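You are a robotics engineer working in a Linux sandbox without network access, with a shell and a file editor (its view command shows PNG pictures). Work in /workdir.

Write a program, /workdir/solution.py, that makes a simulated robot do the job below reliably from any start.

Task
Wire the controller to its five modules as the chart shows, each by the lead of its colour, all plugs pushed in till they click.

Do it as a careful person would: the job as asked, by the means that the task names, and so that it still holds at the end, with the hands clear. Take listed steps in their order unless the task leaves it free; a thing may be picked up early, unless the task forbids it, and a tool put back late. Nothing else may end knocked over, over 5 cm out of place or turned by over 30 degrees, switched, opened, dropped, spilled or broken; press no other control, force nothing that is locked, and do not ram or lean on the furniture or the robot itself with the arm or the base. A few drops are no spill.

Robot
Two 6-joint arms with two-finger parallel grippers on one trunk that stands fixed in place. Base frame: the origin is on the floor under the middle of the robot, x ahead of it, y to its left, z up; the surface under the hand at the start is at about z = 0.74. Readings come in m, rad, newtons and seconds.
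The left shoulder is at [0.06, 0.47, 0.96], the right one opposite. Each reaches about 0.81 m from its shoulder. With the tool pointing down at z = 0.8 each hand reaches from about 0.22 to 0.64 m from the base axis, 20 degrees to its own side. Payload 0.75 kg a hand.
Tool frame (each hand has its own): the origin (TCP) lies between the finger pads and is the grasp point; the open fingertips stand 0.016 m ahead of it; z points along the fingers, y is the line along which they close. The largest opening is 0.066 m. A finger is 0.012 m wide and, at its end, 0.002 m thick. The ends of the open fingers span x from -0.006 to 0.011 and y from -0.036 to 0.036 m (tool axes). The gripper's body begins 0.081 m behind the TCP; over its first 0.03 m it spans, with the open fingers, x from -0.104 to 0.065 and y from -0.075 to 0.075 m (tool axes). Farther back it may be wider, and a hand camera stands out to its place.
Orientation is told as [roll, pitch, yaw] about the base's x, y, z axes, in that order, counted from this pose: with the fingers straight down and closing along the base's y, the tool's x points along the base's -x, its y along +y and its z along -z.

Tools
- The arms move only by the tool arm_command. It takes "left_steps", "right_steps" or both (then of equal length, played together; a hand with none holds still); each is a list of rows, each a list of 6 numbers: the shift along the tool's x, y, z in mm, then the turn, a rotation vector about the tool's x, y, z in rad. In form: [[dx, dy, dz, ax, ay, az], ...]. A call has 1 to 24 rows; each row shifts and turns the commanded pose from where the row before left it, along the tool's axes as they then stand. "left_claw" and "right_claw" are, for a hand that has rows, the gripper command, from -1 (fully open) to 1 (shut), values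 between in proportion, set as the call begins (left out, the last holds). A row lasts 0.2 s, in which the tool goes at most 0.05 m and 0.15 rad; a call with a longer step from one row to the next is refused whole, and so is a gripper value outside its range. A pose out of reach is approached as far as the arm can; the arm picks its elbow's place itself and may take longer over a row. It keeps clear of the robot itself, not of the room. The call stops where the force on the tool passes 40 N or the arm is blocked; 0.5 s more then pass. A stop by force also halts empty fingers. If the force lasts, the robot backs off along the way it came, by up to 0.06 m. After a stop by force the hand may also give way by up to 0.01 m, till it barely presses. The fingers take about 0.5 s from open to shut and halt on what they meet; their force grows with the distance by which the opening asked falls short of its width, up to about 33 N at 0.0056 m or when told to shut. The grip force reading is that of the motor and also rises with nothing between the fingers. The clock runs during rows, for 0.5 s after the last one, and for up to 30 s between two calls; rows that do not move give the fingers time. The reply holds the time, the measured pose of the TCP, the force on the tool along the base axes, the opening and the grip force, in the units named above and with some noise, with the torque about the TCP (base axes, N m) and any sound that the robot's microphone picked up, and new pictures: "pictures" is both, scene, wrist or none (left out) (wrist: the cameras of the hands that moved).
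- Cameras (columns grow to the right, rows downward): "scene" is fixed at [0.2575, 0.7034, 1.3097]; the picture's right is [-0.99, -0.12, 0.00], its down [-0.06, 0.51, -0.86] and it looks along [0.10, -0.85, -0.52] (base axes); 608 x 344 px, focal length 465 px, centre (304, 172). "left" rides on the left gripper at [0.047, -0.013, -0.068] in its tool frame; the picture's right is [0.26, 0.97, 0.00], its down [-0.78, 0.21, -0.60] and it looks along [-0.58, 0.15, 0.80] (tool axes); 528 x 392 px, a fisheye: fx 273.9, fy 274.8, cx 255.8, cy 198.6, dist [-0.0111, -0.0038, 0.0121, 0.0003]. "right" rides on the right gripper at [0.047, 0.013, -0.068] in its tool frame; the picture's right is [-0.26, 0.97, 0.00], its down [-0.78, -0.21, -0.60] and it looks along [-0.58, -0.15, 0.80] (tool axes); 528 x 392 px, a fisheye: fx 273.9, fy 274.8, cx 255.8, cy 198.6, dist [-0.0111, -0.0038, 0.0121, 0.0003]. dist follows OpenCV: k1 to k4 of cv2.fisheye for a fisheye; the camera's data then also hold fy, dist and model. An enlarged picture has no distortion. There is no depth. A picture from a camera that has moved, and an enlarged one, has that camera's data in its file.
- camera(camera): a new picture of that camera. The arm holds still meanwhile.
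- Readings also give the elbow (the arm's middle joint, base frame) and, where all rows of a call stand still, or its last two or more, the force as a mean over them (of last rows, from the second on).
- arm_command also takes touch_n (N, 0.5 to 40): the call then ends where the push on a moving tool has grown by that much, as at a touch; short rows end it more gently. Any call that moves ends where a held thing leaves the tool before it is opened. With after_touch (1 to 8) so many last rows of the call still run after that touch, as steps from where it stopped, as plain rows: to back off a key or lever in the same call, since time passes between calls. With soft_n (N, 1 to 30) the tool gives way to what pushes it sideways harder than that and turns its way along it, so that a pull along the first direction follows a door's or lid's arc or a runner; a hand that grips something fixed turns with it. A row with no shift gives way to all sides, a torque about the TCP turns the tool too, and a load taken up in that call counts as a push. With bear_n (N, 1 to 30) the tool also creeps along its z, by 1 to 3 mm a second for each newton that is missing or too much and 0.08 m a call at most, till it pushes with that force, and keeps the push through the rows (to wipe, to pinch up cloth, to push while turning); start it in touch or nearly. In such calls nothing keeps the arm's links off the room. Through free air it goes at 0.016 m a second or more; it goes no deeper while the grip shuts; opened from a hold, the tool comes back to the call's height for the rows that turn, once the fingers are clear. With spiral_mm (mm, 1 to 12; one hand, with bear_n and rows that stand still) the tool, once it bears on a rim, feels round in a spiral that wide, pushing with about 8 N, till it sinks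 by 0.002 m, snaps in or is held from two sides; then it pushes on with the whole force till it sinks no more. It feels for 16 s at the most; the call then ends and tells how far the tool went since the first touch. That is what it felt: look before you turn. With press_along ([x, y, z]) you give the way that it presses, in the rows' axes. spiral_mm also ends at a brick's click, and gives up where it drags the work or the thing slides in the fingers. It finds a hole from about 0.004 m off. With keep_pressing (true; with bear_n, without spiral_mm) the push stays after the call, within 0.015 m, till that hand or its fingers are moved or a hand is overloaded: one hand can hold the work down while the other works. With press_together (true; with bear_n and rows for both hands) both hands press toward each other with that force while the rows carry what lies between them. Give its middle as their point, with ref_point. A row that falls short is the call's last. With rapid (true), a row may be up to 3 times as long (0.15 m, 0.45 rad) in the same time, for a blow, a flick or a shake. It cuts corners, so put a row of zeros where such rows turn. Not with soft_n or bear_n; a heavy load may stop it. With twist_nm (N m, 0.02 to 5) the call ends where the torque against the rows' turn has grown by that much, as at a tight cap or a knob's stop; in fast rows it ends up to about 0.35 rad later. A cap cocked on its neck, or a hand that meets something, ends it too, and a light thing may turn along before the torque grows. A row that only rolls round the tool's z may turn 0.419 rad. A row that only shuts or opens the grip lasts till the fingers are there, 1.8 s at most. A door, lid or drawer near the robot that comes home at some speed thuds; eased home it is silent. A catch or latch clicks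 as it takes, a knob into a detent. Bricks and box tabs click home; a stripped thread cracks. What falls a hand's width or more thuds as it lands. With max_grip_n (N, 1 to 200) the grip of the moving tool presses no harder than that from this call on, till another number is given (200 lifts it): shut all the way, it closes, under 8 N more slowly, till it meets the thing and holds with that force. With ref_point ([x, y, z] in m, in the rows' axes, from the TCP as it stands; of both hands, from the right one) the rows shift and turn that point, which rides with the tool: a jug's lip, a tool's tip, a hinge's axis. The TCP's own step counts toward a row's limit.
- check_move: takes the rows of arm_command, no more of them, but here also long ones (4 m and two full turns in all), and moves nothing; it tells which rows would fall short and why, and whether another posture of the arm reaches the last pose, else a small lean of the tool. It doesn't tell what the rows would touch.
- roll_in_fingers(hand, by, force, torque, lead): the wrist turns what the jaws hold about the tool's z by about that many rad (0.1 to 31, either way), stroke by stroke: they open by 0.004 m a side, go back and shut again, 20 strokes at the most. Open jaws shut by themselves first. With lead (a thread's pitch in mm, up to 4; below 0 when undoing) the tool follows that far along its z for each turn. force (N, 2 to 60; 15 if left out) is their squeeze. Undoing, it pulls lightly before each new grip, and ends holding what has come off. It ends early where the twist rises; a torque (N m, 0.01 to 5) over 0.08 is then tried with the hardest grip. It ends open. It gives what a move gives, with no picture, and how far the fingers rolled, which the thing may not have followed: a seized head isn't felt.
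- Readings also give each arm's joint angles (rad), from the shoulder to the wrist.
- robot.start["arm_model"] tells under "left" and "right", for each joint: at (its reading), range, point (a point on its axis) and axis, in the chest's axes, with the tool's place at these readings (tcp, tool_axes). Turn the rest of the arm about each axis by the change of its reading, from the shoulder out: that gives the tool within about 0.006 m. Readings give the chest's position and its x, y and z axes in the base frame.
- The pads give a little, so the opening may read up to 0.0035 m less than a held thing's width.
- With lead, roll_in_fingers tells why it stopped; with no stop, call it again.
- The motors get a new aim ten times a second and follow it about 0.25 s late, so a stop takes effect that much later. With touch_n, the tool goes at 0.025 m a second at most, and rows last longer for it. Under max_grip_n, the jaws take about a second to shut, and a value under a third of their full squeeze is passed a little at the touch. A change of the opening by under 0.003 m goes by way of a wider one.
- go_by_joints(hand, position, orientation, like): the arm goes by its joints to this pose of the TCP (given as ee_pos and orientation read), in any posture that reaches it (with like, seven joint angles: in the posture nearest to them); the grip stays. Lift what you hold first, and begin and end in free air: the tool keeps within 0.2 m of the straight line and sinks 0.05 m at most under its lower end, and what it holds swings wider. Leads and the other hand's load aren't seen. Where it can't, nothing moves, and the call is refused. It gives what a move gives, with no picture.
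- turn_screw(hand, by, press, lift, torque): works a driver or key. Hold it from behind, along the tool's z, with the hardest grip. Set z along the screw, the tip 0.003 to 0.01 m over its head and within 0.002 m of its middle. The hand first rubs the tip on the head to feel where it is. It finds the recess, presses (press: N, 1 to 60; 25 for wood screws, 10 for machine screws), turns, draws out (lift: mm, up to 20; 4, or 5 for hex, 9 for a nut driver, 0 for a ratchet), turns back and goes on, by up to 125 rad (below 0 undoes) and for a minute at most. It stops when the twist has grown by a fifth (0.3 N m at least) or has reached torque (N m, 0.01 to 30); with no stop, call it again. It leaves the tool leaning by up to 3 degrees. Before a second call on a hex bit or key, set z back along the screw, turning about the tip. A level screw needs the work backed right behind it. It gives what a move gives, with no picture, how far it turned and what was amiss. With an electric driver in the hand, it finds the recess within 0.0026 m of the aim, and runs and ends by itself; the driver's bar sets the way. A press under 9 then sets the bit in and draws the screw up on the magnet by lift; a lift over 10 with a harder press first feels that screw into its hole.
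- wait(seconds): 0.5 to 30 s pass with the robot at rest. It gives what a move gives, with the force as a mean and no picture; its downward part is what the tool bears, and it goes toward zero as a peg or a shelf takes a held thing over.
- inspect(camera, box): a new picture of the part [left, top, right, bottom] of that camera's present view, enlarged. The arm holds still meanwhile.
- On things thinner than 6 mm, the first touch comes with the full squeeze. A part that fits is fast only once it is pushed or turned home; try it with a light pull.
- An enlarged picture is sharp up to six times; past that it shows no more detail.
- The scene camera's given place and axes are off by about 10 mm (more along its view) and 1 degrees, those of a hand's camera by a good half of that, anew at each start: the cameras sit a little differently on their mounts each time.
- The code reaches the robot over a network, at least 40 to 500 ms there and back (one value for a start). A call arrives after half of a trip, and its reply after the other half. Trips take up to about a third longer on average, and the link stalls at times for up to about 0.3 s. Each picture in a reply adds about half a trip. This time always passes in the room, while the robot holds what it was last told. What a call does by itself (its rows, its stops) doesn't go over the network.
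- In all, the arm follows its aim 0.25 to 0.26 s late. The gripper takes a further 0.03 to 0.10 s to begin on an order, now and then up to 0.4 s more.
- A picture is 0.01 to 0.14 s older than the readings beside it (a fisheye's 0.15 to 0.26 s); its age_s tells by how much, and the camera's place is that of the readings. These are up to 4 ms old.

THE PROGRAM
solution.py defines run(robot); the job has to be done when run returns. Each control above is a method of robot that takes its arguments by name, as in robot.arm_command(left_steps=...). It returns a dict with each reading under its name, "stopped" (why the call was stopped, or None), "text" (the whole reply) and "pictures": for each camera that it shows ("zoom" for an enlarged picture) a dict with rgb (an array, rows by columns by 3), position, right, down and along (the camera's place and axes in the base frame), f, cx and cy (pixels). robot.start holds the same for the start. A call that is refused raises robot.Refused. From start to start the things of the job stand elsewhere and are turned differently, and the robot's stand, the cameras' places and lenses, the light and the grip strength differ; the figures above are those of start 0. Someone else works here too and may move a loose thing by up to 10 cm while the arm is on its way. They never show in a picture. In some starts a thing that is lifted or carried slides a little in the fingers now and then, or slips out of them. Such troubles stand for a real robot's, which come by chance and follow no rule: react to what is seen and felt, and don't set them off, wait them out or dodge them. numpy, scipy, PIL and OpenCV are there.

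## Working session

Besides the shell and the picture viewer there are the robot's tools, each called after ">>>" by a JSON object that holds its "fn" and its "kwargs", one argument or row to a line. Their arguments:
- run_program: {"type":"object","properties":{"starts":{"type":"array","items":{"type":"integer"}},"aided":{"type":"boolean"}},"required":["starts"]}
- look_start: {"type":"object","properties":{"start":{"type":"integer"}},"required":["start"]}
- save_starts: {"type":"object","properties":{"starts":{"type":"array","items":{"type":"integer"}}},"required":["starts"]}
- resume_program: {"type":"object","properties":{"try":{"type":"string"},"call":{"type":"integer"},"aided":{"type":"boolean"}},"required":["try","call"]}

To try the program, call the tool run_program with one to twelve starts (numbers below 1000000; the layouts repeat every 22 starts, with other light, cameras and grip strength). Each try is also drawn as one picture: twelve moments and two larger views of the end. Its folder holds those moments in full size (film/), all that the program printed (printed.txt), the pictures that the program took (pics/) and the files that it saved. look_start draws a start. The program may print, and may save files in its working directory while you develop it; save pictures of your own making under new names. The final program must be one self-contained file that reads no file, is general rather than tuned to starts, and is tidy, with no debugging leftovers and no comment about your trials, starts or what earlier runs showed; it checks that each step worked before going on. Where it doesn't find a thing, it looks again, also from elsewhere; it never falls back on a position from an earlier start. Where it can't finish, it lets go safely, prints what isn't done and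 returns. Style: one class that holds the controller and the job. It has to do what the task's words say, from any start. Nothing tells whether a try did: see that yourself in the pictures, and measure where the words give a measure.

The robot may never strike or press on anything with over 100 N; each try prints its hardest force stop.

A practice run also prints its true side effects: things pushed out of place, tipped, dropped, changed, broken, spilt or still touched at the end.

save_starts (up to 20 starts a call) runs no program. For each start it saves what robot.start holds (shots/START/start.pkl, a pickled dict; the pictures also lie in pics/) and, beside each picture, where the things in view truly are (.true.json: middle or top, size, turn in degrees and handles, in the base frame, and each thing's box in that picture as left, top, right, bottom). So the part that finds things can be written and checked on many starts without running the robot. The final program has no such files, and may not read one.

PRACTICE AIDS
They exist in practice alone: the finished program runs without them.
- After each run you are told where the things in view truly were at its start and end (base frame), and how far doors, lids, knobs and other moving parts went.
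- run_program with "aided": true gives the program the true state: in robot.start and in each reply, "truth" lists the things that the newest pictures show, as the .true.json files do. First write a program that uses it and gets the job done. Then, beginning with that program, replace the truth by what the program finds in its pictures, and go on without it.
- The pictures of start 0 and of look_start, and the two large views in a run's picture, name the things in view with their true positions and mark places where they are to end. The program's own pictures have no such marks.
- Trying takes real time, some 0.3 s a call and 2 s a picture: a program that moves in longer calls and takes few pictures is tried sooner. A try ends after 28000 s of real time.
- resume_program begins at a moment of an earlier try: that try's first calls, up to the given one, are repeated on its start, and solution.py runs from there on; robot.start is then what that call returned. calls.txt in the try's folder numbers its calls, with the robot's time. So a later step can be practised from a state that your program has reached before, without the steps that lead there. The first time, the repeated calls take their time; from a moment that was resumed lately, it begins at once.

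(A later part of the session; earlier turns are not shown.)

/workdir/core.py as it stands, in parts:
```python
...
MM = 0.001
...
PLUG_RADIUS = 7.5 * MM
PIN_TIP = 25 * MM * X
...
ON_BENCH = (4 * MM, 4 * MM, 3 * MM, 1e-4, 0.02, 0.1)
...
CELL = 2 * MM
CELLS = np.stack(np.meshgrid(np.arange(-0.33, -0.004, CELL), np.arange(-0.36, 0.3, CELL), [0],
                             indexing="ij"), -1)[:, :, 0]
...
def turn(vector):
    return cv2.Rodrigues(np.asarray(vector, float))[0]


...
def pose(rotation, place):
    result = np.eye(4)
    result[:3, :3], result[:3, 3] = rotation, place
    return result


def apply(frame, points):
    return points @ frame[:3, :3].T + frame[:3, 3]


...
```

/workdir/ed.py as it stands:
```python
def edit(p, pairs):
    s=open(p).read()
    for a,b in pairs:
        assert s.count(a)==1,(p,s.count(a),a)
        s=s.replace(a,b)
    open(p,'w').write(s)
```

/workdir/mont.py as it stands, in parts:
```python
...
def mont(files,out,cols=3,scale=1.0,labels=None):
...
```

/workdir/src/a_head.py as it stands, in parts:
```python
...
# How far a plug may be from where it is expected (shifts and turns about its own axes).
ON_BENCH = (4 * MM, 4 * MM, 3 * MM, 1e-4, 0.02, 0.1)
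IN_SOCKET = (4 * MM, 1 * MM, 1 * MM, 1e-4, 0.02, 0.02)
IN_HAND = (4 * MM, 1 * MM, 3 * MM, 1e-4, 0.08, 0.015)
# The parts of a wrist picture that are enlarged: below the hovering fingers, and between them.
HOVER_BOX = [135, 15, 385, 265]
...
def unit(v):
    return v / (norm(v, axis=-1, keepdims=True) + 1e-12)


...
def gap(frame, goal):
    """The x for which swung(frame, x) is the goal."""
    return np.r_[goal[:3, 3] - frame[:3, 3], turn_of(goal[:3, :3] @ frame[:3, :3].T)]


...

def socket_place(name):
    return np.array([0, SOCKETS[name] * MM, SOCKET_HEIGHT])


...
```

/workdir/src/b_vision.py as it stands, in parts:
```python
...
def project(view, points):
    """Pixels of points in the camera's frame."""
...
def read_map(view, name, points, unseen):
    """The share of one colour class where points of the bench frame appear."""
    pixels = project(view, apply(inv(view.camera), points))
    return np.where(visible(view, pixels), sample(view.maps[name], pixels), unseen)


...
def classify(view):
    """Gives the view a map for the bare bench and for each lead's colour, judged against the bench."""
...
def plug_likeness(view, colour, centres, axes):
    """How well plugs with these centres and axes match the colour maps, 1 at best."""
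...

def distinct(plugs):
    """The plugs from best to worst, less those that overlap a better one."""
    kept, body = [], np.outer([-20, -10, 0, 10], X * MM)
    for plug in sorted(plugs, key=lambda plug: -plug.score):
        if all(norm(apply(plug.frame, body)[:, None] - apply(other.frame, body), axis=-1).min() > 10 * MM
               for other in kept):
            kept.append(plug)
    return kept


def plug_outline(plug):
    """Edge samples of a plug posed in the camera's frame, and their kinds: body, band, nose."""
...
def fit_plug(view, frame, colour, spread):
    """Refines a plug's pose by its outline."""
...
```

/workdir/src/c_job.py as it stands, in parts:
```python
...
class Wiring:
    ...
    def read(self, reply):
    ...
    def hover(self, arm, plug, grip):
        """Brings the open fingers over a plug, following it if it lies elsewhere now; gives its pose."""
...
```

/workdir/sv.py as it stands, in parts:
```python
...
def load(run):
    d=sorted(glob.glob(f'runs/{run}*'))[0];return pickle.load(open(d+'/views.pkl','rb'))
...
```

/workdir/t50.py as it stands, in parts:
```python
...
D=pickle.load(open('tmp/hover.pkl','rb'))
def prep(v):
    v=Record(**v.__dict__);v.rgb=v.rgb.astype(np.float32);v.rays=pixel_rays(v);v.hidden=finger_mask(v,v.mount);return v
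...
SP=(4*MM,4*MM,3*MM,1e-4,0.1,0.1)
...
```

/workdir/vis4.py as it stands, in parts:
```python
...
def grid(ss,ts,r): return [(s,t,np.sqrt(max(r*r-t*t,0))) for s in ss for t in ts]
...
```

```bash
cd /workdir && cat src/dev.py; cat t49.py t50.py t51.py; cat t29.py; cat build.sh
```

```text
# ================================================================ development wrapper
import pickle, time, traceback, os
np.set_printoptions(precision=1, suppress=True, linewidth=170)
LOG = None
LAST = Record(view=None, n=0, calls=0, t=0)
def say(*x):
    print(f'[{LAST.calls} {LAST.t:.0f}s v{LAST.n}]', *x, file=LOG, flush=True)
def brief(frame):
    return f'({frame[0,3]*1000:.0f},{frame[1,3]*1000:.0f},{frame[2,3]*1000:.0f} yaw {np.degrees(np.arctan2(frame[1,0],frame[0,0])):.0f})'
_fit_plug, _fit_faces = fit_plug, fit_faces
def fit_plug(view, frame, colour, spread):
    f = _fit_plug(view, frame, colour, spread)
    view.notes.append(('plug', f.frame, f.hits, f.on_edge, view.camera.copy(), colour))
    return f
def fit_faces(view, camera, spread, reaches, socket=""):
    f = _fit_faces(view, camera, spread, reaches, socket)
    e = face_edges()[2]; first = np.r_[0, np.cumsum(np.where(e == socket, 3, 1))[:-1]]
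    view.notes.append(('faces', f.camera, f.hits, f.on_edge[first], f.share, f.hole_hits))
    return f
class Dev(Wiring):
    views = []
    def read(self, reply):
        if 'pictures' in reply and reply is not self.robot.start or reply is not self.robot.start: LAST.calls += 1
        LAST.reply = reply
        LAST.t = reply.get('time_s', LAST.t)
        if reply.get('heard'): say('HEARD', reply['heard'])
        if reply.get('stopped'): say('STOP', reply['stopped'][:110], [l for l in reply['text'].split('\n') if 'went' in l])
        if reply.get('truth'): self.truth = reply['truth']
        return super().read(reply)
    def look(self, arm, box=None):
        v = super().look(arm, box); v.notes = []; LAST.n += 1
        v.tag = f'{LAST.n} {arm.name[0]} {traceback.extract_stack()[-2].name}'; v.q = arm.q; v.mount = arm.mount; v.hand = arm.name; v.errors = arm.errors; v.call = LAST.calls
        v.truth = getattr(self, 'truth', None)
        self.slim(); self.views.append(v)
        return v
    def slim(self):
        for k, v in enumerate(self.views[:-3]):
            if hasattr(v, 'rays'):
                d = dict(v.__dict__); d['rgb'] = v.rgb.astype(np.uint8)
                for key in ('rays', 'maps', 'hidden'): d.pop(key, None)
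                self.views[k] = Record(**d)
    def move(self, arm, goal, tolerance=0.0, opening=None):
        c = LAST.calls
        super().move(arm, goal, tolerance, opening)
        left = gap(self.tool(arm), goal)
        if self.lifting: self.robot.camera(camera='scene'); LAST.calls += 1; say('   aloft', brief(goal), round(np.degrees(np.arccos(-goal[2, 2]))), left[:3] * 1000, LAST.reply[arm.name + '_contact_force'])
        if tolerance and norm(left[:3]) > tolerance: say('   move off', left[:3] * 1000, 'tries', LAST.calls - c)
    glides = []
    def glide(self, arm, goal, pace, least=0.0, opening=None, load=0.0):
        g = dict(hand=arm.name, q0=arm.q, aim0=arm.aim, pace=pace, least=least, load=load, call=LAST.calls, push=bool(self.pushing), held=arm.plug is not None,
                 target=inverse(arm, goal, arm.q, arm.errors)[0])
        s = super().glide(arm, goal, pace, least, opening, load)
        g.update(q1=arm.q, aim1=arm.aim, F=LAST.reply[arm.name + '_contact_force'], lag=arm.lag, left=gap(self.tool(arm), goal)); self.glides.append(g)
        return s
    def learn(self, arm, fit):
        before = gap(self.tool(arm) @ arm.mount, fit.camera)
        ok = super().learn(arm, fit)
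        if not ok or norm(before[:3]) > 0.005: say('   learn', arm.name, ok, fit.hits, round(fit.share, 2), before[:3] * 1000, np.degrees(before[3:]))
        return ok
    def survey(self):
        super().survey()
        say('SURVEY', ' '.join(f'{p.colour[0]}{brief(p.frame)}{p.score:.2f}' for p in sorted(self.loose, key=lambda p: p.colour)))
        self.views[-1].loose = self.loose
    def handle(self, plug):
        say('HANDLE', plug.colour, brief(plug.frame), len(self.open_sockets(plug.colour)), 's', self.setbacks[plug.colour])
        super().handle(plug)
    def unplug(self, plug):
        say('HANDLE unplug', plug.colour, brief(plug.frame)); super().unplug(plug)
    def press_home(self, name):
        say('PRESS', name.replace(' ', '')); super().press_home(name)
    def bear(self, arm, goal, force):
        t = self.tool(arm); super().bear(arm, goal, force)
        if not self.pushing: say('   bear', round(force), gap(t, self.tool(arm))[:3] * 1000, 'F', LAST.reply[arm.name + '_contact_force'])
    def insert(self, arm, name):
        say('  INSERT', name.replace(' ', ''), None if (r := self.roll_for(arm, name, arm.held)) is None else round(np.degrees(r)))
        super().insert(arm, name)
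    def pick(self, arm, plug, grip):
        say('  pick', arm.name, round(np.degrees(np.arcsin(grip[2, 0]))))
        return super().pick(arm, plug, grip)
    def pull_out(self, plug):
        say('  PULL'); super().pull_out(plug)
    def approach(self, arm, frame, grip, height, *a):
        say('   approach', brief(frame), round(height * 1000), max([n[2] for v in self.views[-1:] for n in v.notes] or [0]))
        return super().approach(arm, frame, grip, height, *a)
    def set_fingers(self, arm, opening):
        super().set_fingers(arm, opening)
        if opening == 0: say('   closed', arm.opening)
    def look_at_grip(self, arm):
        try:
            v = super().look_at_grip(arm)
        except RuntimeError:
            say('   in hand failed', [int(n[2]) for n in self.views[-1].notes], arm.opening); raise
        h = v.held = arm.held; v.tag = v.tag.split(' look')[0] + ' ' + traceback.extract_stack()[-2].name
        if 'pick' in v.tag: say('   held', h[:3, 3] * 1000, 'tilt', round(np.degrees(np.arcsin(h[2, 0])), 1), [int(n[2]) for n in v.notes])
        return v
    def sight(self, arm):
        v = super().sight(arm); v.tag = v.tag[:-5] + traceback.extract_stack()[-2].name
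        if 'survey' not in v.tag:
            f = max(v.notes, key=lambda n: n[2]); say('   sight', f[2], round(f[4], 2), gap(forward(arm, v.q, v.errors)[0] @ arm.mount, v.camera)[:3] * 1000)
        return v
    def measure_socket(self, arm, name, correction):
        c = super().measure_socket(arm, name, correction); v = self.views[-1]; f = v.notes[-1]
        tip = apply(self.tool(arm) @ arm.held, PIN_TIP); true = apply(inv(correction if c is None else c), tip)
        say('   line', 'tip', (true - socket_place(name)) * 1000, 'corr', (true - tip) * 1000, 'NOHOLE' if c is None else f'hole {f[5]:.0f} {f[2]}',
            'held', v.held[:3, 3] * 1000, round(np.degrees(np.arcsin(v.held[2, 0]))), max(n[2] for n in v.notes[:6]))
        return c
    def push(self, arm, lined_up):
        self.pushing = arm.held, lined_up
        try: return super().push(arm, lined_up)
        finally: self.pushing = None
    pushing = None
    def command(self, arm, rows, opening=None):
        super().command(arm, rows, opening)
        if self.pushing:
            held, lined = self.pushing
            say('   push', (apply(self.tool(arm) @ held, PIN_TIP) - apply(lined @ held, PIN_TIP) - 0.004 * X) * 1000, np.degrees(gap(lined, self.tool(arm))[3:]), 'F', LAST.reply[arm.name + '_contact_force'])
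    lifting = False
    def draw_clear(self, arm, plug, landing, goal):
        say('  LIFT', brief(landing)); self.lifting = FILM
        try: super().draw_clear(arm, plug, landing, goal)
        finally: self.lifting = False
    def lay_down(self, arm, spot):
        say('  lay', brief(spot)); super().lay_down(arm, spot)
    def check_sockets(self):
        before = set(self.seated); r = super().check_sockets()
        say('CHECK lost', before - self.seated, 'strays', [(p.colour, round(p.out * 1000, 1)) for p in r]); return r
    fails = 0
    def attempt(self, step):
        def logged():
            try: step()
            except self.troubles as reason:
                say('SETBACK', reason); self.fails += 1; raise
        super().attempt(logged)
    def advance(self):
        if self.fails >= MAX_FAILS or time.time() - self.began > MAX_REAL: raise KeyError('dev cap')
        super().advance()
MAX_FAILS, MAX_REAL, FILM = 14, 4000, False
def run(robot):
    global LOG, print
    _print = print; print = lambda *a, **k: None if a and str(a[0]).startswith('Setback') else _print(*a, **k)
    LOG = open('log.txt', 'w'); t = time.time(); job = Dev(robot); job.began = t
    try:
        job.work()
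    except Exception:
        say(traceback.format_exc()); print(traceback.format_exc()[-300:] if 'dev cap' not in traceback.format_exc() else 'dev cap')
    say('END', sorted(job.seated), dict(job.heard), f'{time.time()-t:.0f}s real, {time.process_time():.0f}s cpu')
    print('seated', len(job.seated), dict(job.heard), 'setbacks', job.fails, f'{time.time()-t:.0f}s')
    job.views += [None] * 3; job.slim()
    pickle.dump((job.views[:-3], job.arms), open('views.pkl', 'wb')); pickle.dump(job.glides, open('glides.pkl', 'wb'))
# dataset of hover / 13 mm views
import pickle,numpy as np,glob
from core import *
D=[]
for f in sorted(glob.glob('runs/02[348]_*/views.pkl')):
    V,A=pickle.load(open(f,'rb'))
    for i,v in enumerate(V[:-1]):
        k=v.tag.split()[-1]
        if k=='hover' and v.notes:
            nxt=V[i+1]; near=nxt if nxt.tag.split()[-1] in('pick','take_hold') else None
            after=V[i+2] if near is not None and i+2<len(V) else None
            D.append(Record(run=f.split('/')[1][:3]+'_'+f.split('/')[1][9:],n=i+1,hover=v,near=near,colour=v.notes[0][5],held=getattr(after,'held',None)))
pickle.dump(D,open('tmp/hover.pkl','wb'));print(len(D))
import pickle,numpy as np,sys,mont
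np.set_printoptions(precision=1,suppress=True,linewidth=170)
from core import *
from multiprocessing import Pool
D=pickle.load(open('tmp/hover.pkl','rb'))
def prep(v):
    v=Record(**v.__dict__);v.rgb=v.rgb.astype(np.float32);v.rays=pixel_rays(v);v.hidden=finger_mask(v,v.mount);return v
def propped(frame,pitch,eye):
    height=max(PLUG_RADIUS*np.cos(pitch)+15*MM*abs(np.sin(pitch)),PIN_TIP[0]*np.sin(pitch)+2*MM)
    place=eye+(frame[:3,3]-eye)*(eye[2]-height)/(eye[2]-frame[2,3])
    return pose(levelled(frame)[:3,:3]@turn(pitch*Y),place)
SP=(4*MM,4*MM,3*MM,1e-4,0.1,0.1)
def multi(v,frame,colour):
    eye=v.camera[:3,3]
    return [fit_plug(v,propped(shifted(frame,a*MM*frame[:3,0]),p,eye),colour,SP) for p in (-0.25,0.25,0.5,0.75) for a in (-6,0,6)]
def pitch(f): return -np.degrees(np.arcsin(f[2,0]))
def go(i):
    d=D[i];v=prep(d.hover);classify(v);P=find_plugs(v,d.colour)
    if not P: return None
    tool=v.camera@inv(v.mount);p=min(P,key=lambda p:norm(p.frame[:2,3]-apply(tool,np.array([0,0,0.016]))[:2]))
    f0=fit_plug(v,p.frame,d.colour,ON_BENCH);F=multi(v,p.frame,d.colour);b=max(F,key=lambda f:f.hits)
    return i,f0,b
if __name__=='__main__':
    R=[r for r in Pool(4).map(go,range(len(D))) if r];pickle.dump(R,open('tmp/pitch.pkl','wb'))
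    ims,tags=[],[]
    for i,f0,b in R:
        d=D[i]
        if b.hits>f0.hits+2 or f0.hits<30:
            ht=None if d.held is None else round(np.degrees(np.arcsin(d.held[2,0]))-np.degrees(np.arcsin((inv(d.hover.camera@inv(d.hover.mount))@levelled(f0.frame))[2,0])))
            print(d.run,d.n,d.colour,'level',f0.hits,'best',b.hits,round(b.share,2),'pitch',round(pitch(b.frame)),gap(f0.frame,b.frame)[:3]*1000,'held-tilt',ht)
from t50 import *
R=pickle.load(open('tmp/pitch.pkl','rb'));ims,tags=[],[]
def ov(v,fits):
    im=np.uint8(np.clip(v.rgb*1.3,0,255)).copy()
    for f,c in fits:
        p=project(v,plug_outline(inv(v.camera)@f.frame)[0][:,0])
        for u,o in zip(p,f.on_edge): cv2.circle(im,tuple(np.int32(u)),2,c if o else (255,0,255),-1)
    return np.ascontiguousarray(im[::-1,::-1])
if __name__=='__main__':
  for i,f0,b in R:
    d=D[i]
    if max(b.hits,f0.hits)<32: ims.append(ov(d.hover,[(b,(0,255,0))]));tags.append(f'{d.run} {d.n} {b.hits}')
  mont.mont(ims,'tmp/m.png',6,0.5,tags)
# offline planning test on the true layouts
import pickle,numpy as np,time,sys
from core import *
from multiprocessing import Pool
L=pickle.load(open('tmp/layouts.pkl','rb'))
FIX={20:0.14,21:0.09,17:-0.01}
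class R:
    class Refused(Exception): pass
def go(s):
    y0,T=L[s]
    y0=FIX.get(s,y0);r=R();r.start=pickle.load(open(f'shots/{s}/start.pkl','rb'));w=Wiring(r)
    for a in w.arms: a.errors[9:]=[-0.523,-y0,-0.74]
    w.loose=[Record(colour=t['name'].split()[0],frame=lying(t['centre'][0]-0.523,t['centre'][1]-y0,np.radians(t['yaw']+90)),score=1) for t in T if 'plug' in t['name']]
    w.top_view={n:np.full(CELLS.shape[:2],float(n=='bench')) for n in ['bench',*CHART]}
    out=[];t0=time.time();b=lambda f:f'({f[0,3]*1000:.0f},{f[1,3]*1000:.0f}'+(f',{np.degrees(np.arctan2(f[1,0],f[0,0])):.0f})' if abs(f[1,0])>0.01 else ')')
    def pick(arm,plug,grip): arm.plug=plug;w.tilt=round(np.degrees(np.arcsin(grip[2,0])));arm.held=grip
    def insert(arm,name): w.seated.add(name);w.loose=[p for p in w.loose if p is not arm.plug];r=round(abs(np.degrees(w.roll_for(arm,name,arm.held)))) if w.seated.discard(name) is None else 0;w.seated.add(name);out.append(name.replace(' ','')[:4]+('' if w.tilt==20 else f'/{w.tilt}')+(f'r{r}' if r else ''))
    def lay(arm,spot): out.append(f'{arm.plug.colour[0]}>{b(spot)}');arm.plug.frame=spot
    def pull(plug): out.append('PULL'+plug.colour[0]+b(plug.frame));plug.frame=shifted(plug.frame,-0.05*plug.frame[:3,0])
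    def clear(arm,plug,landing,goal):
        Wiring.draw_clear(w,arm,plug,landing,goal)
        for p in w.loose:
            if p.colour==plug.colour and p is not plug: p.frame=landing
        out.append(f'|{plug.colour[0]}{arm.name[0]}^{b(landing)}')
    w.move=lambda *a: None; w.draw_clear=clear; w.survey=lambda: None
    w.pick,w.insert,w.lay_down,w.pull_out=pick,insert,lay,pull
    try:
        for _ in range(25):
            if len(w.seated)==10: break
            w.wire()
    except RuntimeError as e: out.append(str(e))
    return f"{s} {y0} {' '.join(out)} {time.time()-t0:.0f}s"
if __name__=='__main__':
    for l in Pool(4).imap(go,L): print(l)
#!/bin/sh
cd /workdir
if [ "$1" = final ]; then cat src/a_head.py src/b_vision.py src/c_job.py > solution.py
else cat src/a_head.py src/b_vision.py src/c_job.py src/dev.py > solution.py; fi
cat src/a_head.py src/b_vision.py src/c_job.py > core.py
python3 -c "import solution"
```

```bash
cd /workdir && sh build.sh final && cat > t52.py <<'EOF'
from t50 import *
import time
def find_plugs2(view, colour, pitches=(0,)):
    points, eye = CELLS + PLUG_RADIUS * Z, view.camera[:3, 3]
    near = norm(points - eye, axis=-1) < 2 * eye[2]
    blobs = cv2.GaussianBlur(read_map(view, colour, points, 0) * near, (0, 0), 4.5 * MM / CELL)
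    blobs *= cv2.GaussianBlur(read_map(view, "bench", points, 0.5), (0, 0), 20 * MM / CELL) > 0.2
    steps = np.arange(-4.5, 4.6, 1.5) * MM
    dx, dy, yaw = (grid.ravel() for grid in np.meshgrid(steps, steps, np.radians(np.arange(-180, 180, 10))))
    peaks = []
    while blobs.max() > 0.5 and len(peaks) < 24:
        peaks.append(points[np.unravel_index(np.argmax(blobs), blobs.shape)])
        blobs[norm(points - peaks[-1], axis=-1) < 13 * MM] = 0
    plugs = []
    for peak, pitch in itertools.product(peaks, pitches):
        axes = np.c_[np.cos(yaw), np.sin(yaw), 0 * yaw] * np.cos(pitch) - np.sin(pitch) * Z
        height = max(PLUG_RADIUS * np.cos(pitch) + 15 * MM * abs(np.sin(pitch)), PIN_TIP[0] * np.sin(pitch) + 2 * MM)
        middle = peak + (eye - peak) * (height + 5 * MM * np.sin(pitch) - peak[2]) / (eye[2] - peak[2])
        centres = middle + np.c_[dx, dy, 0 * dx] + 5 * MM * axes
        scores = plug_likeness(view, colour, centres, axes)
        best = np.argmax(scores)
        if scores[best] > THR:
            frame = pose(turn(yaw[best] * Z) @ turn(pitch * Y), centres[best])
            fit = fit_plug(view, frame, colour, SP if pitch else ON_BENCH)
            plugs.append(Record(colour=colour, frame=fit.frame, score=(scores[best] + fit.hits / 50) / 2, hits=fit.hits, like=scores[best], share=fit.share, on_edge=fit.on_edge, p0=pitch))
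    return plugs
THR=0.4
def go(i):
    d=D[i];v=prep(d.hover);classify(v);t=time.process_time();P=find_plugs2(v,d.colour,(0,-0.3,0.3,0.55,0.8,1.05));t=time.process_time()-t
    return i,P,t
if __name__=='__main__':
    R=Pool(4).map(go,range(len(D)));pickle.dump(R,open('tmp/pitch2.pkl','wb'))
    old={i:(f0,b) for i,f0,b in pickle.load(open('tmp/pitch.pkl','rb'))}
    print('cpu',np.percentile([t for i,P,t in R],[50,90,100]))
    for i,P,t in R:
        d=D[i];tool=d.hover.camera@inv(d.hover.mount);tip=apply(tool,np.array([0,0,0.016]))[:2]
        P=[p for p in P if norm(p.frame[:2,3]-tip)<0.035]
        o=old.get(i)
        if not P: print(d.run,d.n,d.colour,'none', o and (o[0].hits,o[1].hits));continue
        b=max(P,key=lambda p:p.hits)
        if o is None or o[0].hits<40 or b.hits<40:
            print(d.run,d.n,d.colour,'old',o and (int(o[0].hits),int(o[1].hits),round(pitch(o[1].frame))),'new',b.hits,round(pitch(b.frame)),round(b.like,2))
EOF
OMP_NUM_THREADS=1 python3 t52.py
```

```text
cpu [1.5 2.7 4.2]
023_7 104 red old None new 19 48 0.69
023_7 109 red old None new 16 59 0.65
023_7 114 red old None new 14 -16 0.63
023_7 124 red old None new 10 61 0.66
023_7 129 red old None new 15 32 0.66
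023_7 149 red none None
023_7 154 red old None new 25 44 0.75
023_7 164 red none None
023_7 174 red old None new 16 -14 0.69
023_7 179 red old None new 15 30 0.64
024_66 129 yellow old (38, 31, 10) new 38 0 0.83
024_70 116 yellow old (14, 20, 29) new 30 63 0.75
024_70 117 yellow old (17, 16, -13) new 29 59 0.77
024_70 118 yellow old (9, 16, -15) new 40 61 0.83
024_70 123 yellow old (25, 31, 26) new 48 30 0.96
024_70 128 yellow old (27, 48, 28) new 47 29 0.94
024_70 133 yellow old (25, 48, 27) new 49 29 0.95
024_70 164 yellow old (27, 46, 19) new 46 20 0.97
024_70 165 yellow old (28, 47, 23) new 45 20 0.97
024_76 56 white old (39, 51, 15) new 51 15 0.97
024_79 49 white old (19, 37, 31) new 38 31 0.71
024_79 96 red old (27, 53, -13) new 53 -15 0.96
024_79 123 yellow old (32, 49, 17) new 49 17 0.98
024_82 108 yellow old (28, 41, 24) new 43 26 0.92
024_83 63 white old (17, 14, 42) new 25 48 0.87
024_83 64 white none None
024_83 74 white old (14, 17, 14) new 24 59 0.64
024_83 179 yellow old (26, 28, 44) new 27 0 0.92
024_85 108 white old (19, 21, 12) new 30 21 0.6
024_85 109 white old None new 37 31 0.7
024_85 114 white old (22, 19, 13) new 27 20 0.86
024_85 115 white old None new 37 31 0.75
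024_85 120 white old None new 30 29 0.78
024_85 125 white old (20, 22, 13) new 28 57 0.77
024_85 126 white old (17, 24, 12) new 37 30 0.75
024_85 127 white old (21, 23, 13) new 27 44 0.75
028_100 132 yellow old (20, 23, 11) new 29 31 0.75
028_102 41 white old (28, 46, 16) new 46 17 0.87
028_102 119 white old (14, 42, 20) new 42 20 0.52
028_102 136 white old (29, 41, 25) new 42 22 0.82
028_102 153 white old (29, 48, 14) new 48 14 0.99
028_88 29 white old (24, 37, 43) new 36 43 0.74
028_88 36 white old (22, 49, 31) new 50 32 0.77
028_88 43 white old (22, 47, 31) new 49 32 0.95
028_88 48 white old (21, 44, 31) new 42 32 0.92
028_88 81 white old (18, 23, 14) new 39 31 0.9
028_88 82 white old (17, 37, 31) new 37 31 0.85
028_88 114 white old (28, 47, 31) new 46 31 0.88
028_88 121 white old (18, 22, 15) new 43 32 0.74
028_88 126 white old (23, 42, 31) new 41 32 0.94
028_88 209 red old (20, 47, 26) new 46 27 0.95
028_88 210 red old (22, 23, 13) new 41 22 0.92
028_88 231 yellow old (33, 51, 16) new 51 16 0.99
028_88 262 black old (31, 35, 28) new 29 17 0.66
028_88 279 black old (37, 31, -14) new 37 0 0.71
028_90 116 red old (17, 20, 13) new 23 47 0.84
028_90 121 red old (13, 18, -15) new 29 50 0.85
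028_90 122 red old (23, 38, 14) new 11 -18 0.85
028_90 123 red old (34, 51, 16) new 51 16 0.98
028_90 133 yellow old (18, 35, 26) new 39 0 0.54
028_93 84 yellow old (16, 18, -16) new 20 60 0.8
028_93 85 yellow none (np.int64(17), np.int64(21))
028_93 98 yellow old (19, 48, 29) new 48 30 0.98
028_97 62 red old (31, 49, 23) new 50 27 0.99
028_97 63 red old (30, 51, 20) new 50 21 0.98
028_99 30 white old (14, 28, 42) new 44 32 0.74
028_99 37 white old (24, 41, 31) new 47 34 0.68
028_99 42 white old (22, 43, 31) new 49 32 0.69
028_99 128 red old (10, 29, 45) new 25 47 0.83
028_99 129 red old (22, 22, -10) new 35 48 0.92
028_99 130 red old (18, 45, 28) new 47 33 0.94
028_99 137 red old (23, 26, 12) new 45 23 0.95
028_99 142 red old (22, 24, 11) new 43 23 0.94
028_99 147 red old (25, 49, 25) new 48 23 0.93
028_99 180 red old (30, 48, 17) new 47 18 0.98
```

```bash
cd /workdir && cat mont.py; cat > t53.py <<'EOF'
from t50 import *
R=pickle.load(open('tmp/pitch2.pkl','rb'));ims,tags=[],[]
def ov(v,fits):
    im=np.uint8(np.clip(v.rgb*1.3,0,255)).copy()
    for f,c in fits:
        p=project(v,plug_outline(inv(v.camera)@f.frame)[0][:,0])
        for u,o in zip(p,f.on_edge): cv2.circle(im,tuple(np.int32(u)),2,c if o else (255,0,255),-1)
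    return np.ascontiguousarray(im[::-1,::-1,::-1])
for i,P,t in R:
    d=D[i];tool=d.hover.camera@inv(d.hover.mount);tip=apply(tool,np.array([0,0,0.016]))[:2]
    P=[p for p in P if norm(p.frame[:2,3]-tip)<0.035]
    if d.run=='023_7' and d.n>110: continue
    b=max(P,key=lambda p:p.hits) if P else None
    if b is None or b.hits<36: ims.append(ov(d.hover,[(b,(0,255,0))] if b else []));tags.append(f'{d.run} {d.n} {b and b.hits} {b and round(pitch(b.frame))}')
mont.mont(ims,'tmp/m.png',6,0.5,tags)
EOF
python3 t53.py
```

```text
import sys,cv2,numpy as np
def mont(files,out,cols=3,scale=1.0,labels=None):
    ims=[]
    for i,f in enumerate(files):
        im=cv2.imread(f) if isinstance(f,str) else f.copy()
        if scale!=1: im=cv2.resize(im,None,fx=scale,fy=scale,interpolation=cv2.INTER_AREA if scale<1 else cv2.INTER_CUBIC)
        lab=labels[i] if labels else (f[-34:] if isinstance(f,str) else '')
        cv2.putText(im,lab,(3,12),0,0.4,(0,255,255),1)
        ims.append(im)
    h=max(i.shape[0] for i in ims);w=max(i.shape[1] for i in ims)
    rows=(len(ims)+cols-1)//cols
    M=np.zeros((rows*h,cols*w,3),np.uint8)
    for k,i in enumerate(ims):
        M[k//cols*h:k//cols*h+i.shape[0],k%cols*w:k%cols*w+i.shape[1]]=i
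    cv2.imwrite(out,M)
if __name__=='__main__':
    mont(sys.argv[4:],sys.argv[1],int(sys.argv[2]),float(sys.argv[3]))
```

View /workdir/tmp/m.png

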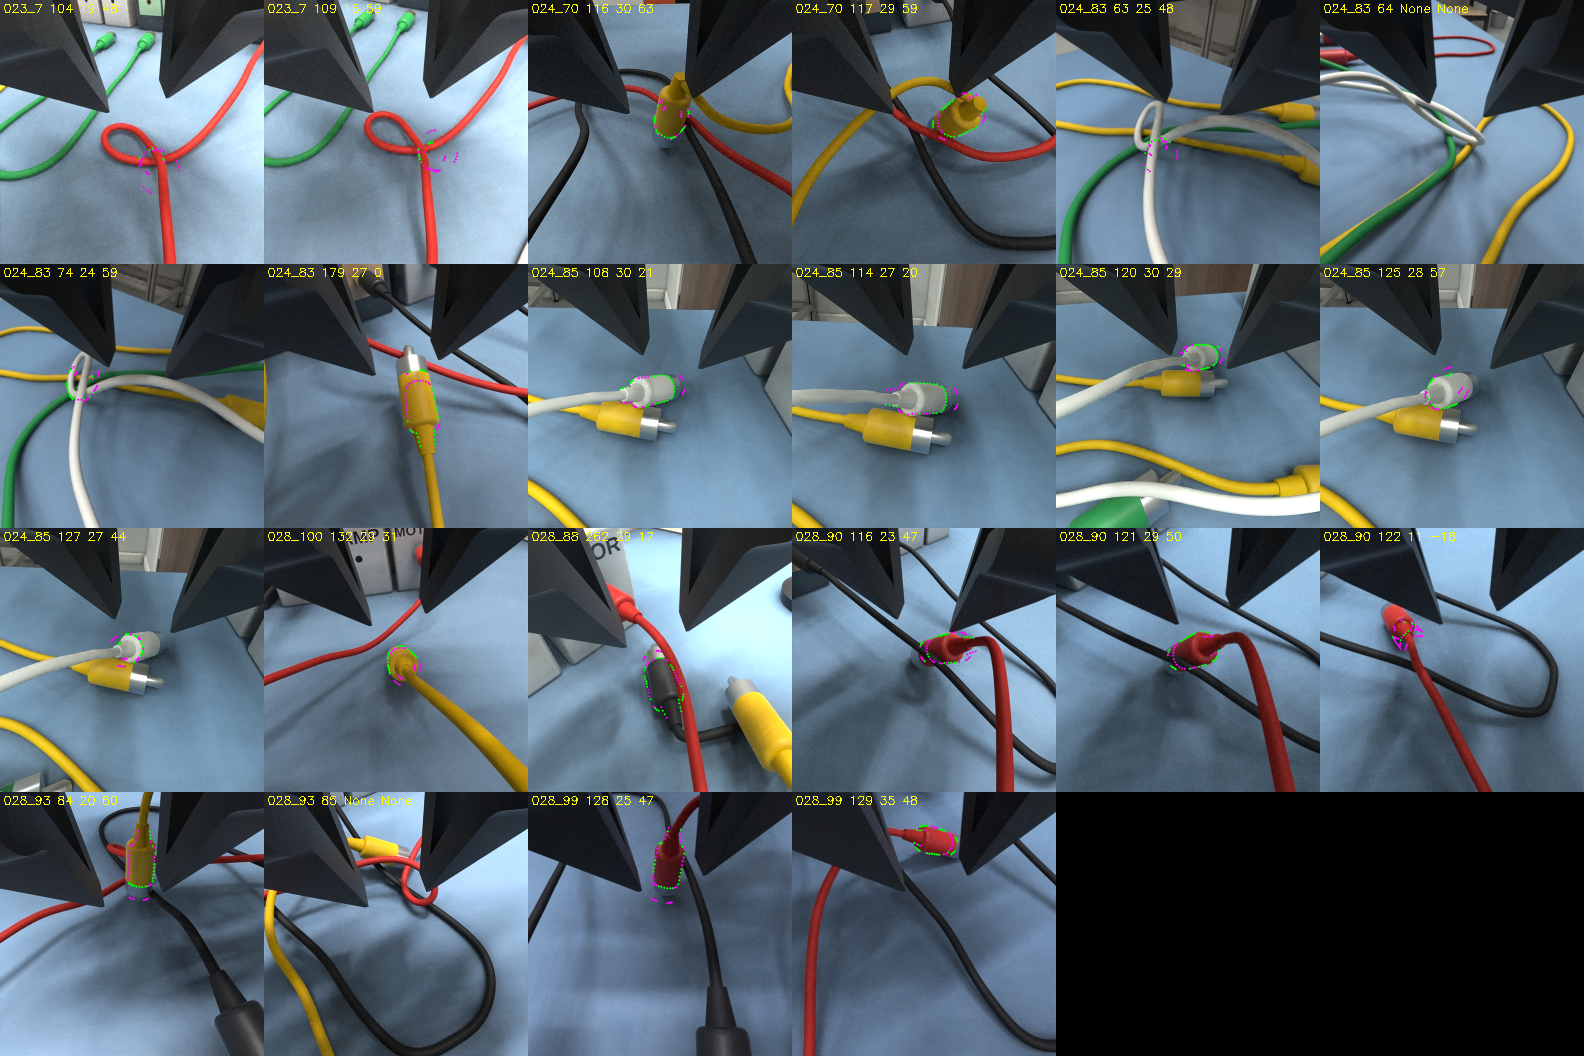

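```bash
cd /workdir && cat runs/028_start*/log.txt | grep SETBACK | sed 's/.*SETBACK//' | sort | uniq -c | sort -rn; python3 - <<'EOF'
from ed import edit
edit('src/a_head.py',[
('''def socket_place(name):''','''def upright(frame):
    """The frame rolled about its x till its y is level."""
    across = unit(np.cross(Z, frame[:3, 0]))
    return pose(np.c_[frame[:3, 0], across, np.cross(frame[:3, 0], across)], frame[:3, 3])


def socket_place(name):'''),
('''ON_BENCH = (4 * MM, 4 * MM, 3 * MM, 1e-4, 0.02, 0.1)''','''ON_BENCH = (4 * MM, 4 * MM, 3 * MM, 1e-4, 0.04, 0.1)'''),
('''# The parts of a wrist picture''','''# How steeply its cable may prop a plug up, nose down (rad).
PITCHES = (0, -0.3, 0.3, 0.55, 0.8, 1.05)
# The parts of a wrist picture'''),
])
s=open('src/b_vision.py').read()
a=s.index('def find_plugs');b=s.index('def distinct')
s=s[:a]+'''def colour_blobs(view, colour):
    """Places a plug's radius above the bench where this colour is thicker than a cable."""
    points, eye, peaks = CELLS + PLUG_RADIUS * Z, view.camera[:3, 3], []
    near = norm(points - eye, axis=-1) < 2 * eye[2]
    blobs = cv2.GaussianBlur(read_map(view, colour, points, 0) * near, (0, 0), 4.5 * MM / CELL)
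    blobs *= cv2.GaussianBlur(read_map(view, "bench", points, 0.5), (0, 0), 20 * MM / CELL) > 0.2
    while blobs.max() > 0.5 and len(peaks) < 24:
        peaks.append(points[np.unravel_index(np.argmax(blobs), blobs.shape)])
        blobs[norm(points - peaks[-1], axis=-1) < 13 * MM] = 0
    return peaks


def find_plugs(view, colour, pitches):
    """The plugs of one colour that rest on the bench in this view, scored by their colours and their outline."""
    steps, eye, plugs = np.arange(-4.5, 4.6, 1.5) * MM, view.camera[:3, 3], []
    dx, dy, yaw = (grid.ravel() for grid in np.meshgrid(steps, steps, np.radians(np.arange(-180, 180, 10))))
    for peak, pitch in itertools.product(colour_blobs(view, colour), pitches):
        sin, cos = np.sin(pitch), np.cos(pitch)
        axes = np.c_[np.cos(yaw), np.sin(yaw), 0 * yaw] * cos - sin * Z
        height = max(PLUG_RADIUS * cos + 15 * MM * abs(sin), PIN_TIP[0] * sin + 2 * MM) + 5 * MM * sin
        centres = eye + (peak - eye) * (eye[2] - height) / (eye[2] - peak[2]) + np.c_[dx, dy, 0 * dx] + 5 * MM * axes
        likeness = plug_likeness(view, colour, centres, axes)
        best = np.argmax(likeness)
        if likeness[best] > 0.55:
            fits = [fit_plug(view, pose(turn(yaw[best] * Z) @ turn(pitch * Y), centres[best]), colour, ON_BENCH)]
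            fits += [fit_plug(view, fits[0].frame, colour, ON_BENCH)] if pitch else []
            fit = max(fits, key=lambda fit: fit.hits)
            score = (likeness[best] + fit.hits / 50) / 2 - 0.03 * (pitch != 0)
            plugs.append(Record(colour=colour, frame=upright(fit.frame), score=score))
    return distinct([plug for plug in plugs if plug.score > 0.5 and plug.frame[0, 3] < -0.006])


'''+s[b:]
open('src/b_vision.py','w').write(s)
EOF
sh build.sh final
cat > t54.py <<'EOF'
from t50 import *
def go(i):
    d=D[i];v=prep(d.hover);classify(v);P=find_plugs(v,d.colour,PITCHES)
    tool=v.camera@inv(v.mount);tip=apply(tool,np.array([0,0,0.016]))[:2]
    P=[p for p in P if norm(p.frame[:2,3]-tip)<0.035]
    if not P: return i,None,None
    p=P[0];f=fit_plug(v,p.frame,d.colour,ON_BENCH);p.hits=f.hits
    n=None
    if d.near is not None:
        n=fit_plug(prep(d.near),p.frame,d.colour,ON_BENCH)
    return i,p,n
if __name__=='__main__':
    R=Pool(4).map(go,range(len(D)));pickle.dump(R,open('tmp/pitch3.pkl','wb'))
    old={i:(f0,b) for i,f0,b in pickle.load(open('tmp/pitch.pkl','rb'))}
    lv=[]
    for i,p,n in R:
        d=D[i];o=old.get(i)
        if p is None: print(d.run,d.n,'none');continue
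        if o and o[0].hits>=40 and abs(pitch(p.frame))<6: lv.append([pitch(p.frame),pitch(n.frame) if n else 0,p.frame[2,3]*1000]);continue
        print(d.run,d.n,d.colour,o and int(o[0].hits),'->',p.hits,round(pitch(p.frame)),round(p.score,2),'z',round(p.frame[2,3]*1000),n and f'near {n.hits} {round(pitch(n.frame))} {gap(p.frame,n.frame)[:3]*1000}')
    print(len(lv),np.mean(lv,0),np.std(lv,0))
EOF
OMP_NUM_THREADS=1 python3 t54.py
```

```text
     16  the plug does not sit in the fingers as it should
     15  the fingers did not close on the plug alone
     13  the plug is out of reach
      9  a cable has caught on the plug
      2  the socket is not in sight
      2  something holds the plug back
      1  the plug is not where it was seen
      1  the plug is not under the fingers
      1  the plug has swivelled in the fingers
      1  the plug did not click
      1  stopped in row 5 (left hand): the force on the tool passed its limit at 42 N (the readings are from after the stop); the commanded pose is now the measured one
      1  stopped in row 3 (left hand): the force on the tool passed its limit at 48 N (the readings are from after the stop); the commanded pose is now the measured one
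Still running in the background as job /tmp/bash_jobs.1000/345be4614452 (pid 9461).
```

```bash
tail -n +13 /tmp/bash_jobs.1000/345be4614452/stdout | awk '!/023_7/' ; cat /tmp/bash_jobs.1000/345be4614452/stderr; nproc; uptime
```

```text
023_12 58 red 44 -> 52 15 0.99 z 13 near 51 13 [ 0.2  0.4 -0.8]
023_13 50 red 40 -> 50 16 0.98 z 12 near 51 14 [-0.1 -0.2 -0.6]
024_66 129 yellow 38 -> 38 0 0.8 z 8 near 36 1 [-0.2  0.4  0.8]
024_66 148 yellow 47 -> 45 -17 0.92 z 12 near 43 -17 [ 1.2 -0.3 -1.7]
024_70 116 yellow 14 -> 35 59 0.7 z 24 None
024_70 117 yellow 17 -> 30 60 0.65 z 24 None
024_70 118 yellow 9 -> 39 61 0.81 z 21 None
024_70 123 yellow 25 -> 48 31 0.93 z 15 None
024_70 128 yellow 27 -> 48 30 0.9 z 15 None
024_70 133 yellow 25 -> 49 29 0.93 z 14 None
024_70 164 yellow 27 -> 46 19 0.92 z 13 None
024_70 165 yellow 28 -> 41 18 0.88 z 12 near 43 19 [0.1 0.5 0.1]
024_76 49 white 44 -> 51 17 0.96 z 13 near 50 16 [ 0.5  0.6 -0. ]
024_76 56 white 39 -> 52 16 0.97 z 13 near 50 15 [ 0.3  0.7 -0.5]
024_79 49 white 19 -> 37 31 0.71 z 15 near 47 32 [-0.4  0.3 -0.2]
024_79 96 red 27 -> 52 -16 0.97 z 16 near 53 -15 [-0.   0.4 -0. ]
024_79 123 yellow 32 -> 49 17 0.95 z 14 near 44 17 [-0.4 -0.4 -0.7]
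024_81 107 yellow 40 -> 49 16 0.96 z 13 near 46 15 [-0.1 -0.2 -0.8]
024_82 108 yellow 28 -> 40 19 0.82 z 12 near 38 20 [-0.6  0.3  0.6]
024_83 63 white 17 -> 15 46 0.6 z 19 None
024_83 64 none
024_83 74 white 14 -> 21 59 0.52 z 23 None
024_83 179 yellow 26 -> 26 0 0.73 z 7 near 22 1 [2.1 0.6 0.6]
024_85 108 white 19 -> 26 18 0.69 z 12 None
024_85 109 white None -> 36 31 0.68 z 15 None
024_85 114 white 22 -> 40 31 0.8 z 14 None
024_85 115 white None -> 37 31 0.72 z 14 None
024_85 120 white None -> 35 31 0.67 z 15 None
024_85 125 white 20 -> 39 31 0.77 z 15 None
024_85 126 white 17 -> 37 31 0.71 z 15 None
024_85 127 white 21 -> 26 17 0.67 z 12 near 15 18 [ 1.9 -0.4  0.6]
024_87 81 red 44 -> 49 15 0.94 z 13 near 45 14 [-0.2 -0.1 -0.4]
028_100 132 yellow 20 -> 50 32 0.84 z 14 None
028_102 41 white 28 -> 46 17 0.86 z 12 near 43 17 [-0.2  0.1 -0.4]
028_102 119 white 14 -> 43 19 0.8 z 12 near 38 20 [-0.3 -0.9  0.1]
028_102 136 white 29 -> 42 19 0.8 z 12 near 41 21 [-0.1 -0.2  0.1]
028_102 153 white 29 -> 48 14 0.95 z 12 near 45 14 [-0.2  0.1 -0.6]
028_102 163 white 42 -> 49 17 0.92 z 12 near 46 16 [0.2 0.1 0.4]
028_88 29 white 24 -> 35 44 0.71 z 22 near 19 44 [-0.1  1.4 -2.1]
028_88 36 white 22 -> 49 32 0.89 z 15 near 45 31 [ 0.4  0.2 -0.9]
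028_88 43 white 22 -> 49 32 0.93 z 15 None
028_88 48 white 21 -> 42 32 0.85 z 15 near 37 31 [ 0.8  0.8 -0.3]
028_88 81 white 18 -> 39 31 0.81 z 16 None
028_88 82 white 17 -> 37 31 0.77 z 17 near 40 32 [ 0.2 -0.9 -0.8]
028_88 107 white 41 -> 43 16 0.9 z 12 near 40 15 [-0.2  0.7 -0.4]
028_88 114 white 28 -> 45 31 0.87 z 15 near 44 31 [ 0.1  0.  -0.7]
028_88 121 white 18 -> 44 32 0.77 z 16 None
028_88 126 white 23 -> 41 32 0.85 z 15 near 44 32 [ 0.3 -0.5 -1.3]
028_88 209 red 20 -> 46 30 0.92 z 16 None
028_88 210 red 22 -> 34 30 0.76 z 15 near 23 29 [-1.2  1.  -0.2]
028_88 231 yellow 33 -> 51 17 0.98 z 12 near 52 16 [ 0.1 -0.1 -0.6]
028_88 262 black 31 -> 43 0 0.72 z 7 near 44 0 [ 0.3 -0.1 -0.6]
028_88 279 black 37 -> 37 0 0.73 z 7 near 39 -1 [ 0.3 -0.2 -0.2]
028_90 116 red 17 -> 24 46 0.64 z 20 None
028_90 121 red 13 -> 18 -18 0.65 z 12 None
028_90 122 none
028_90 123 red 34 -> 51 16 0.97 z 12 near 46 16 [ 0.  -0.1 -0.2]
028_90 133 yellow 18 -> 18 0 0.57 z 9 None
028_93 84 yellow 16 -> 20 45 0.62 z 21 None
028_93 85 none
028_93 98 yellow 19 -> 48 31 0.94 z 18 near 6 31 [ 1.2 -1.5 -0.4]
028_97 62 red 31 -> 49 19 0.93 z 14 None
028_97 63 red 30 -> 51 19 0.96 z 14 near 48 20 [0.3 0.5 0.1]
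028_99 30 white 14 -> 44 31 0.81 z 13 near 41 31 [-0.   1.7  0. ]
028_99 37 white 24 -> 41 32 0.72 z 15 None
028_99 42 white 22 -> 48 32 0.8 z 15 None
028_99 128 red 10 -> 28 46 0.68 z 19 None
028_99 129 none
028_99 130 red 18 -> 47 32 0.91 z 14 near 46 32 [-1.8  0.5 -0.4]
028_99 137 red 23 -> 43 31 0.82 z 14 None
028_99 142 red 22 -> 42 31 0.77 z 15 None
028_99 147 red 25 -> 47 29 0.83 z 15 near 43 29 [-0.7  0.  -2.3]
028_99 180 red 30 -> 46 18 0.94 z 12 near 43 17 [-0.2 -0.1 -0.6]
343 [0.2 0.2 8.3] [0.4 0.7 0.8]
2
 03:40:43 up 10:55,  0 users,  load average: 3.20, 3.65, 2.85
```

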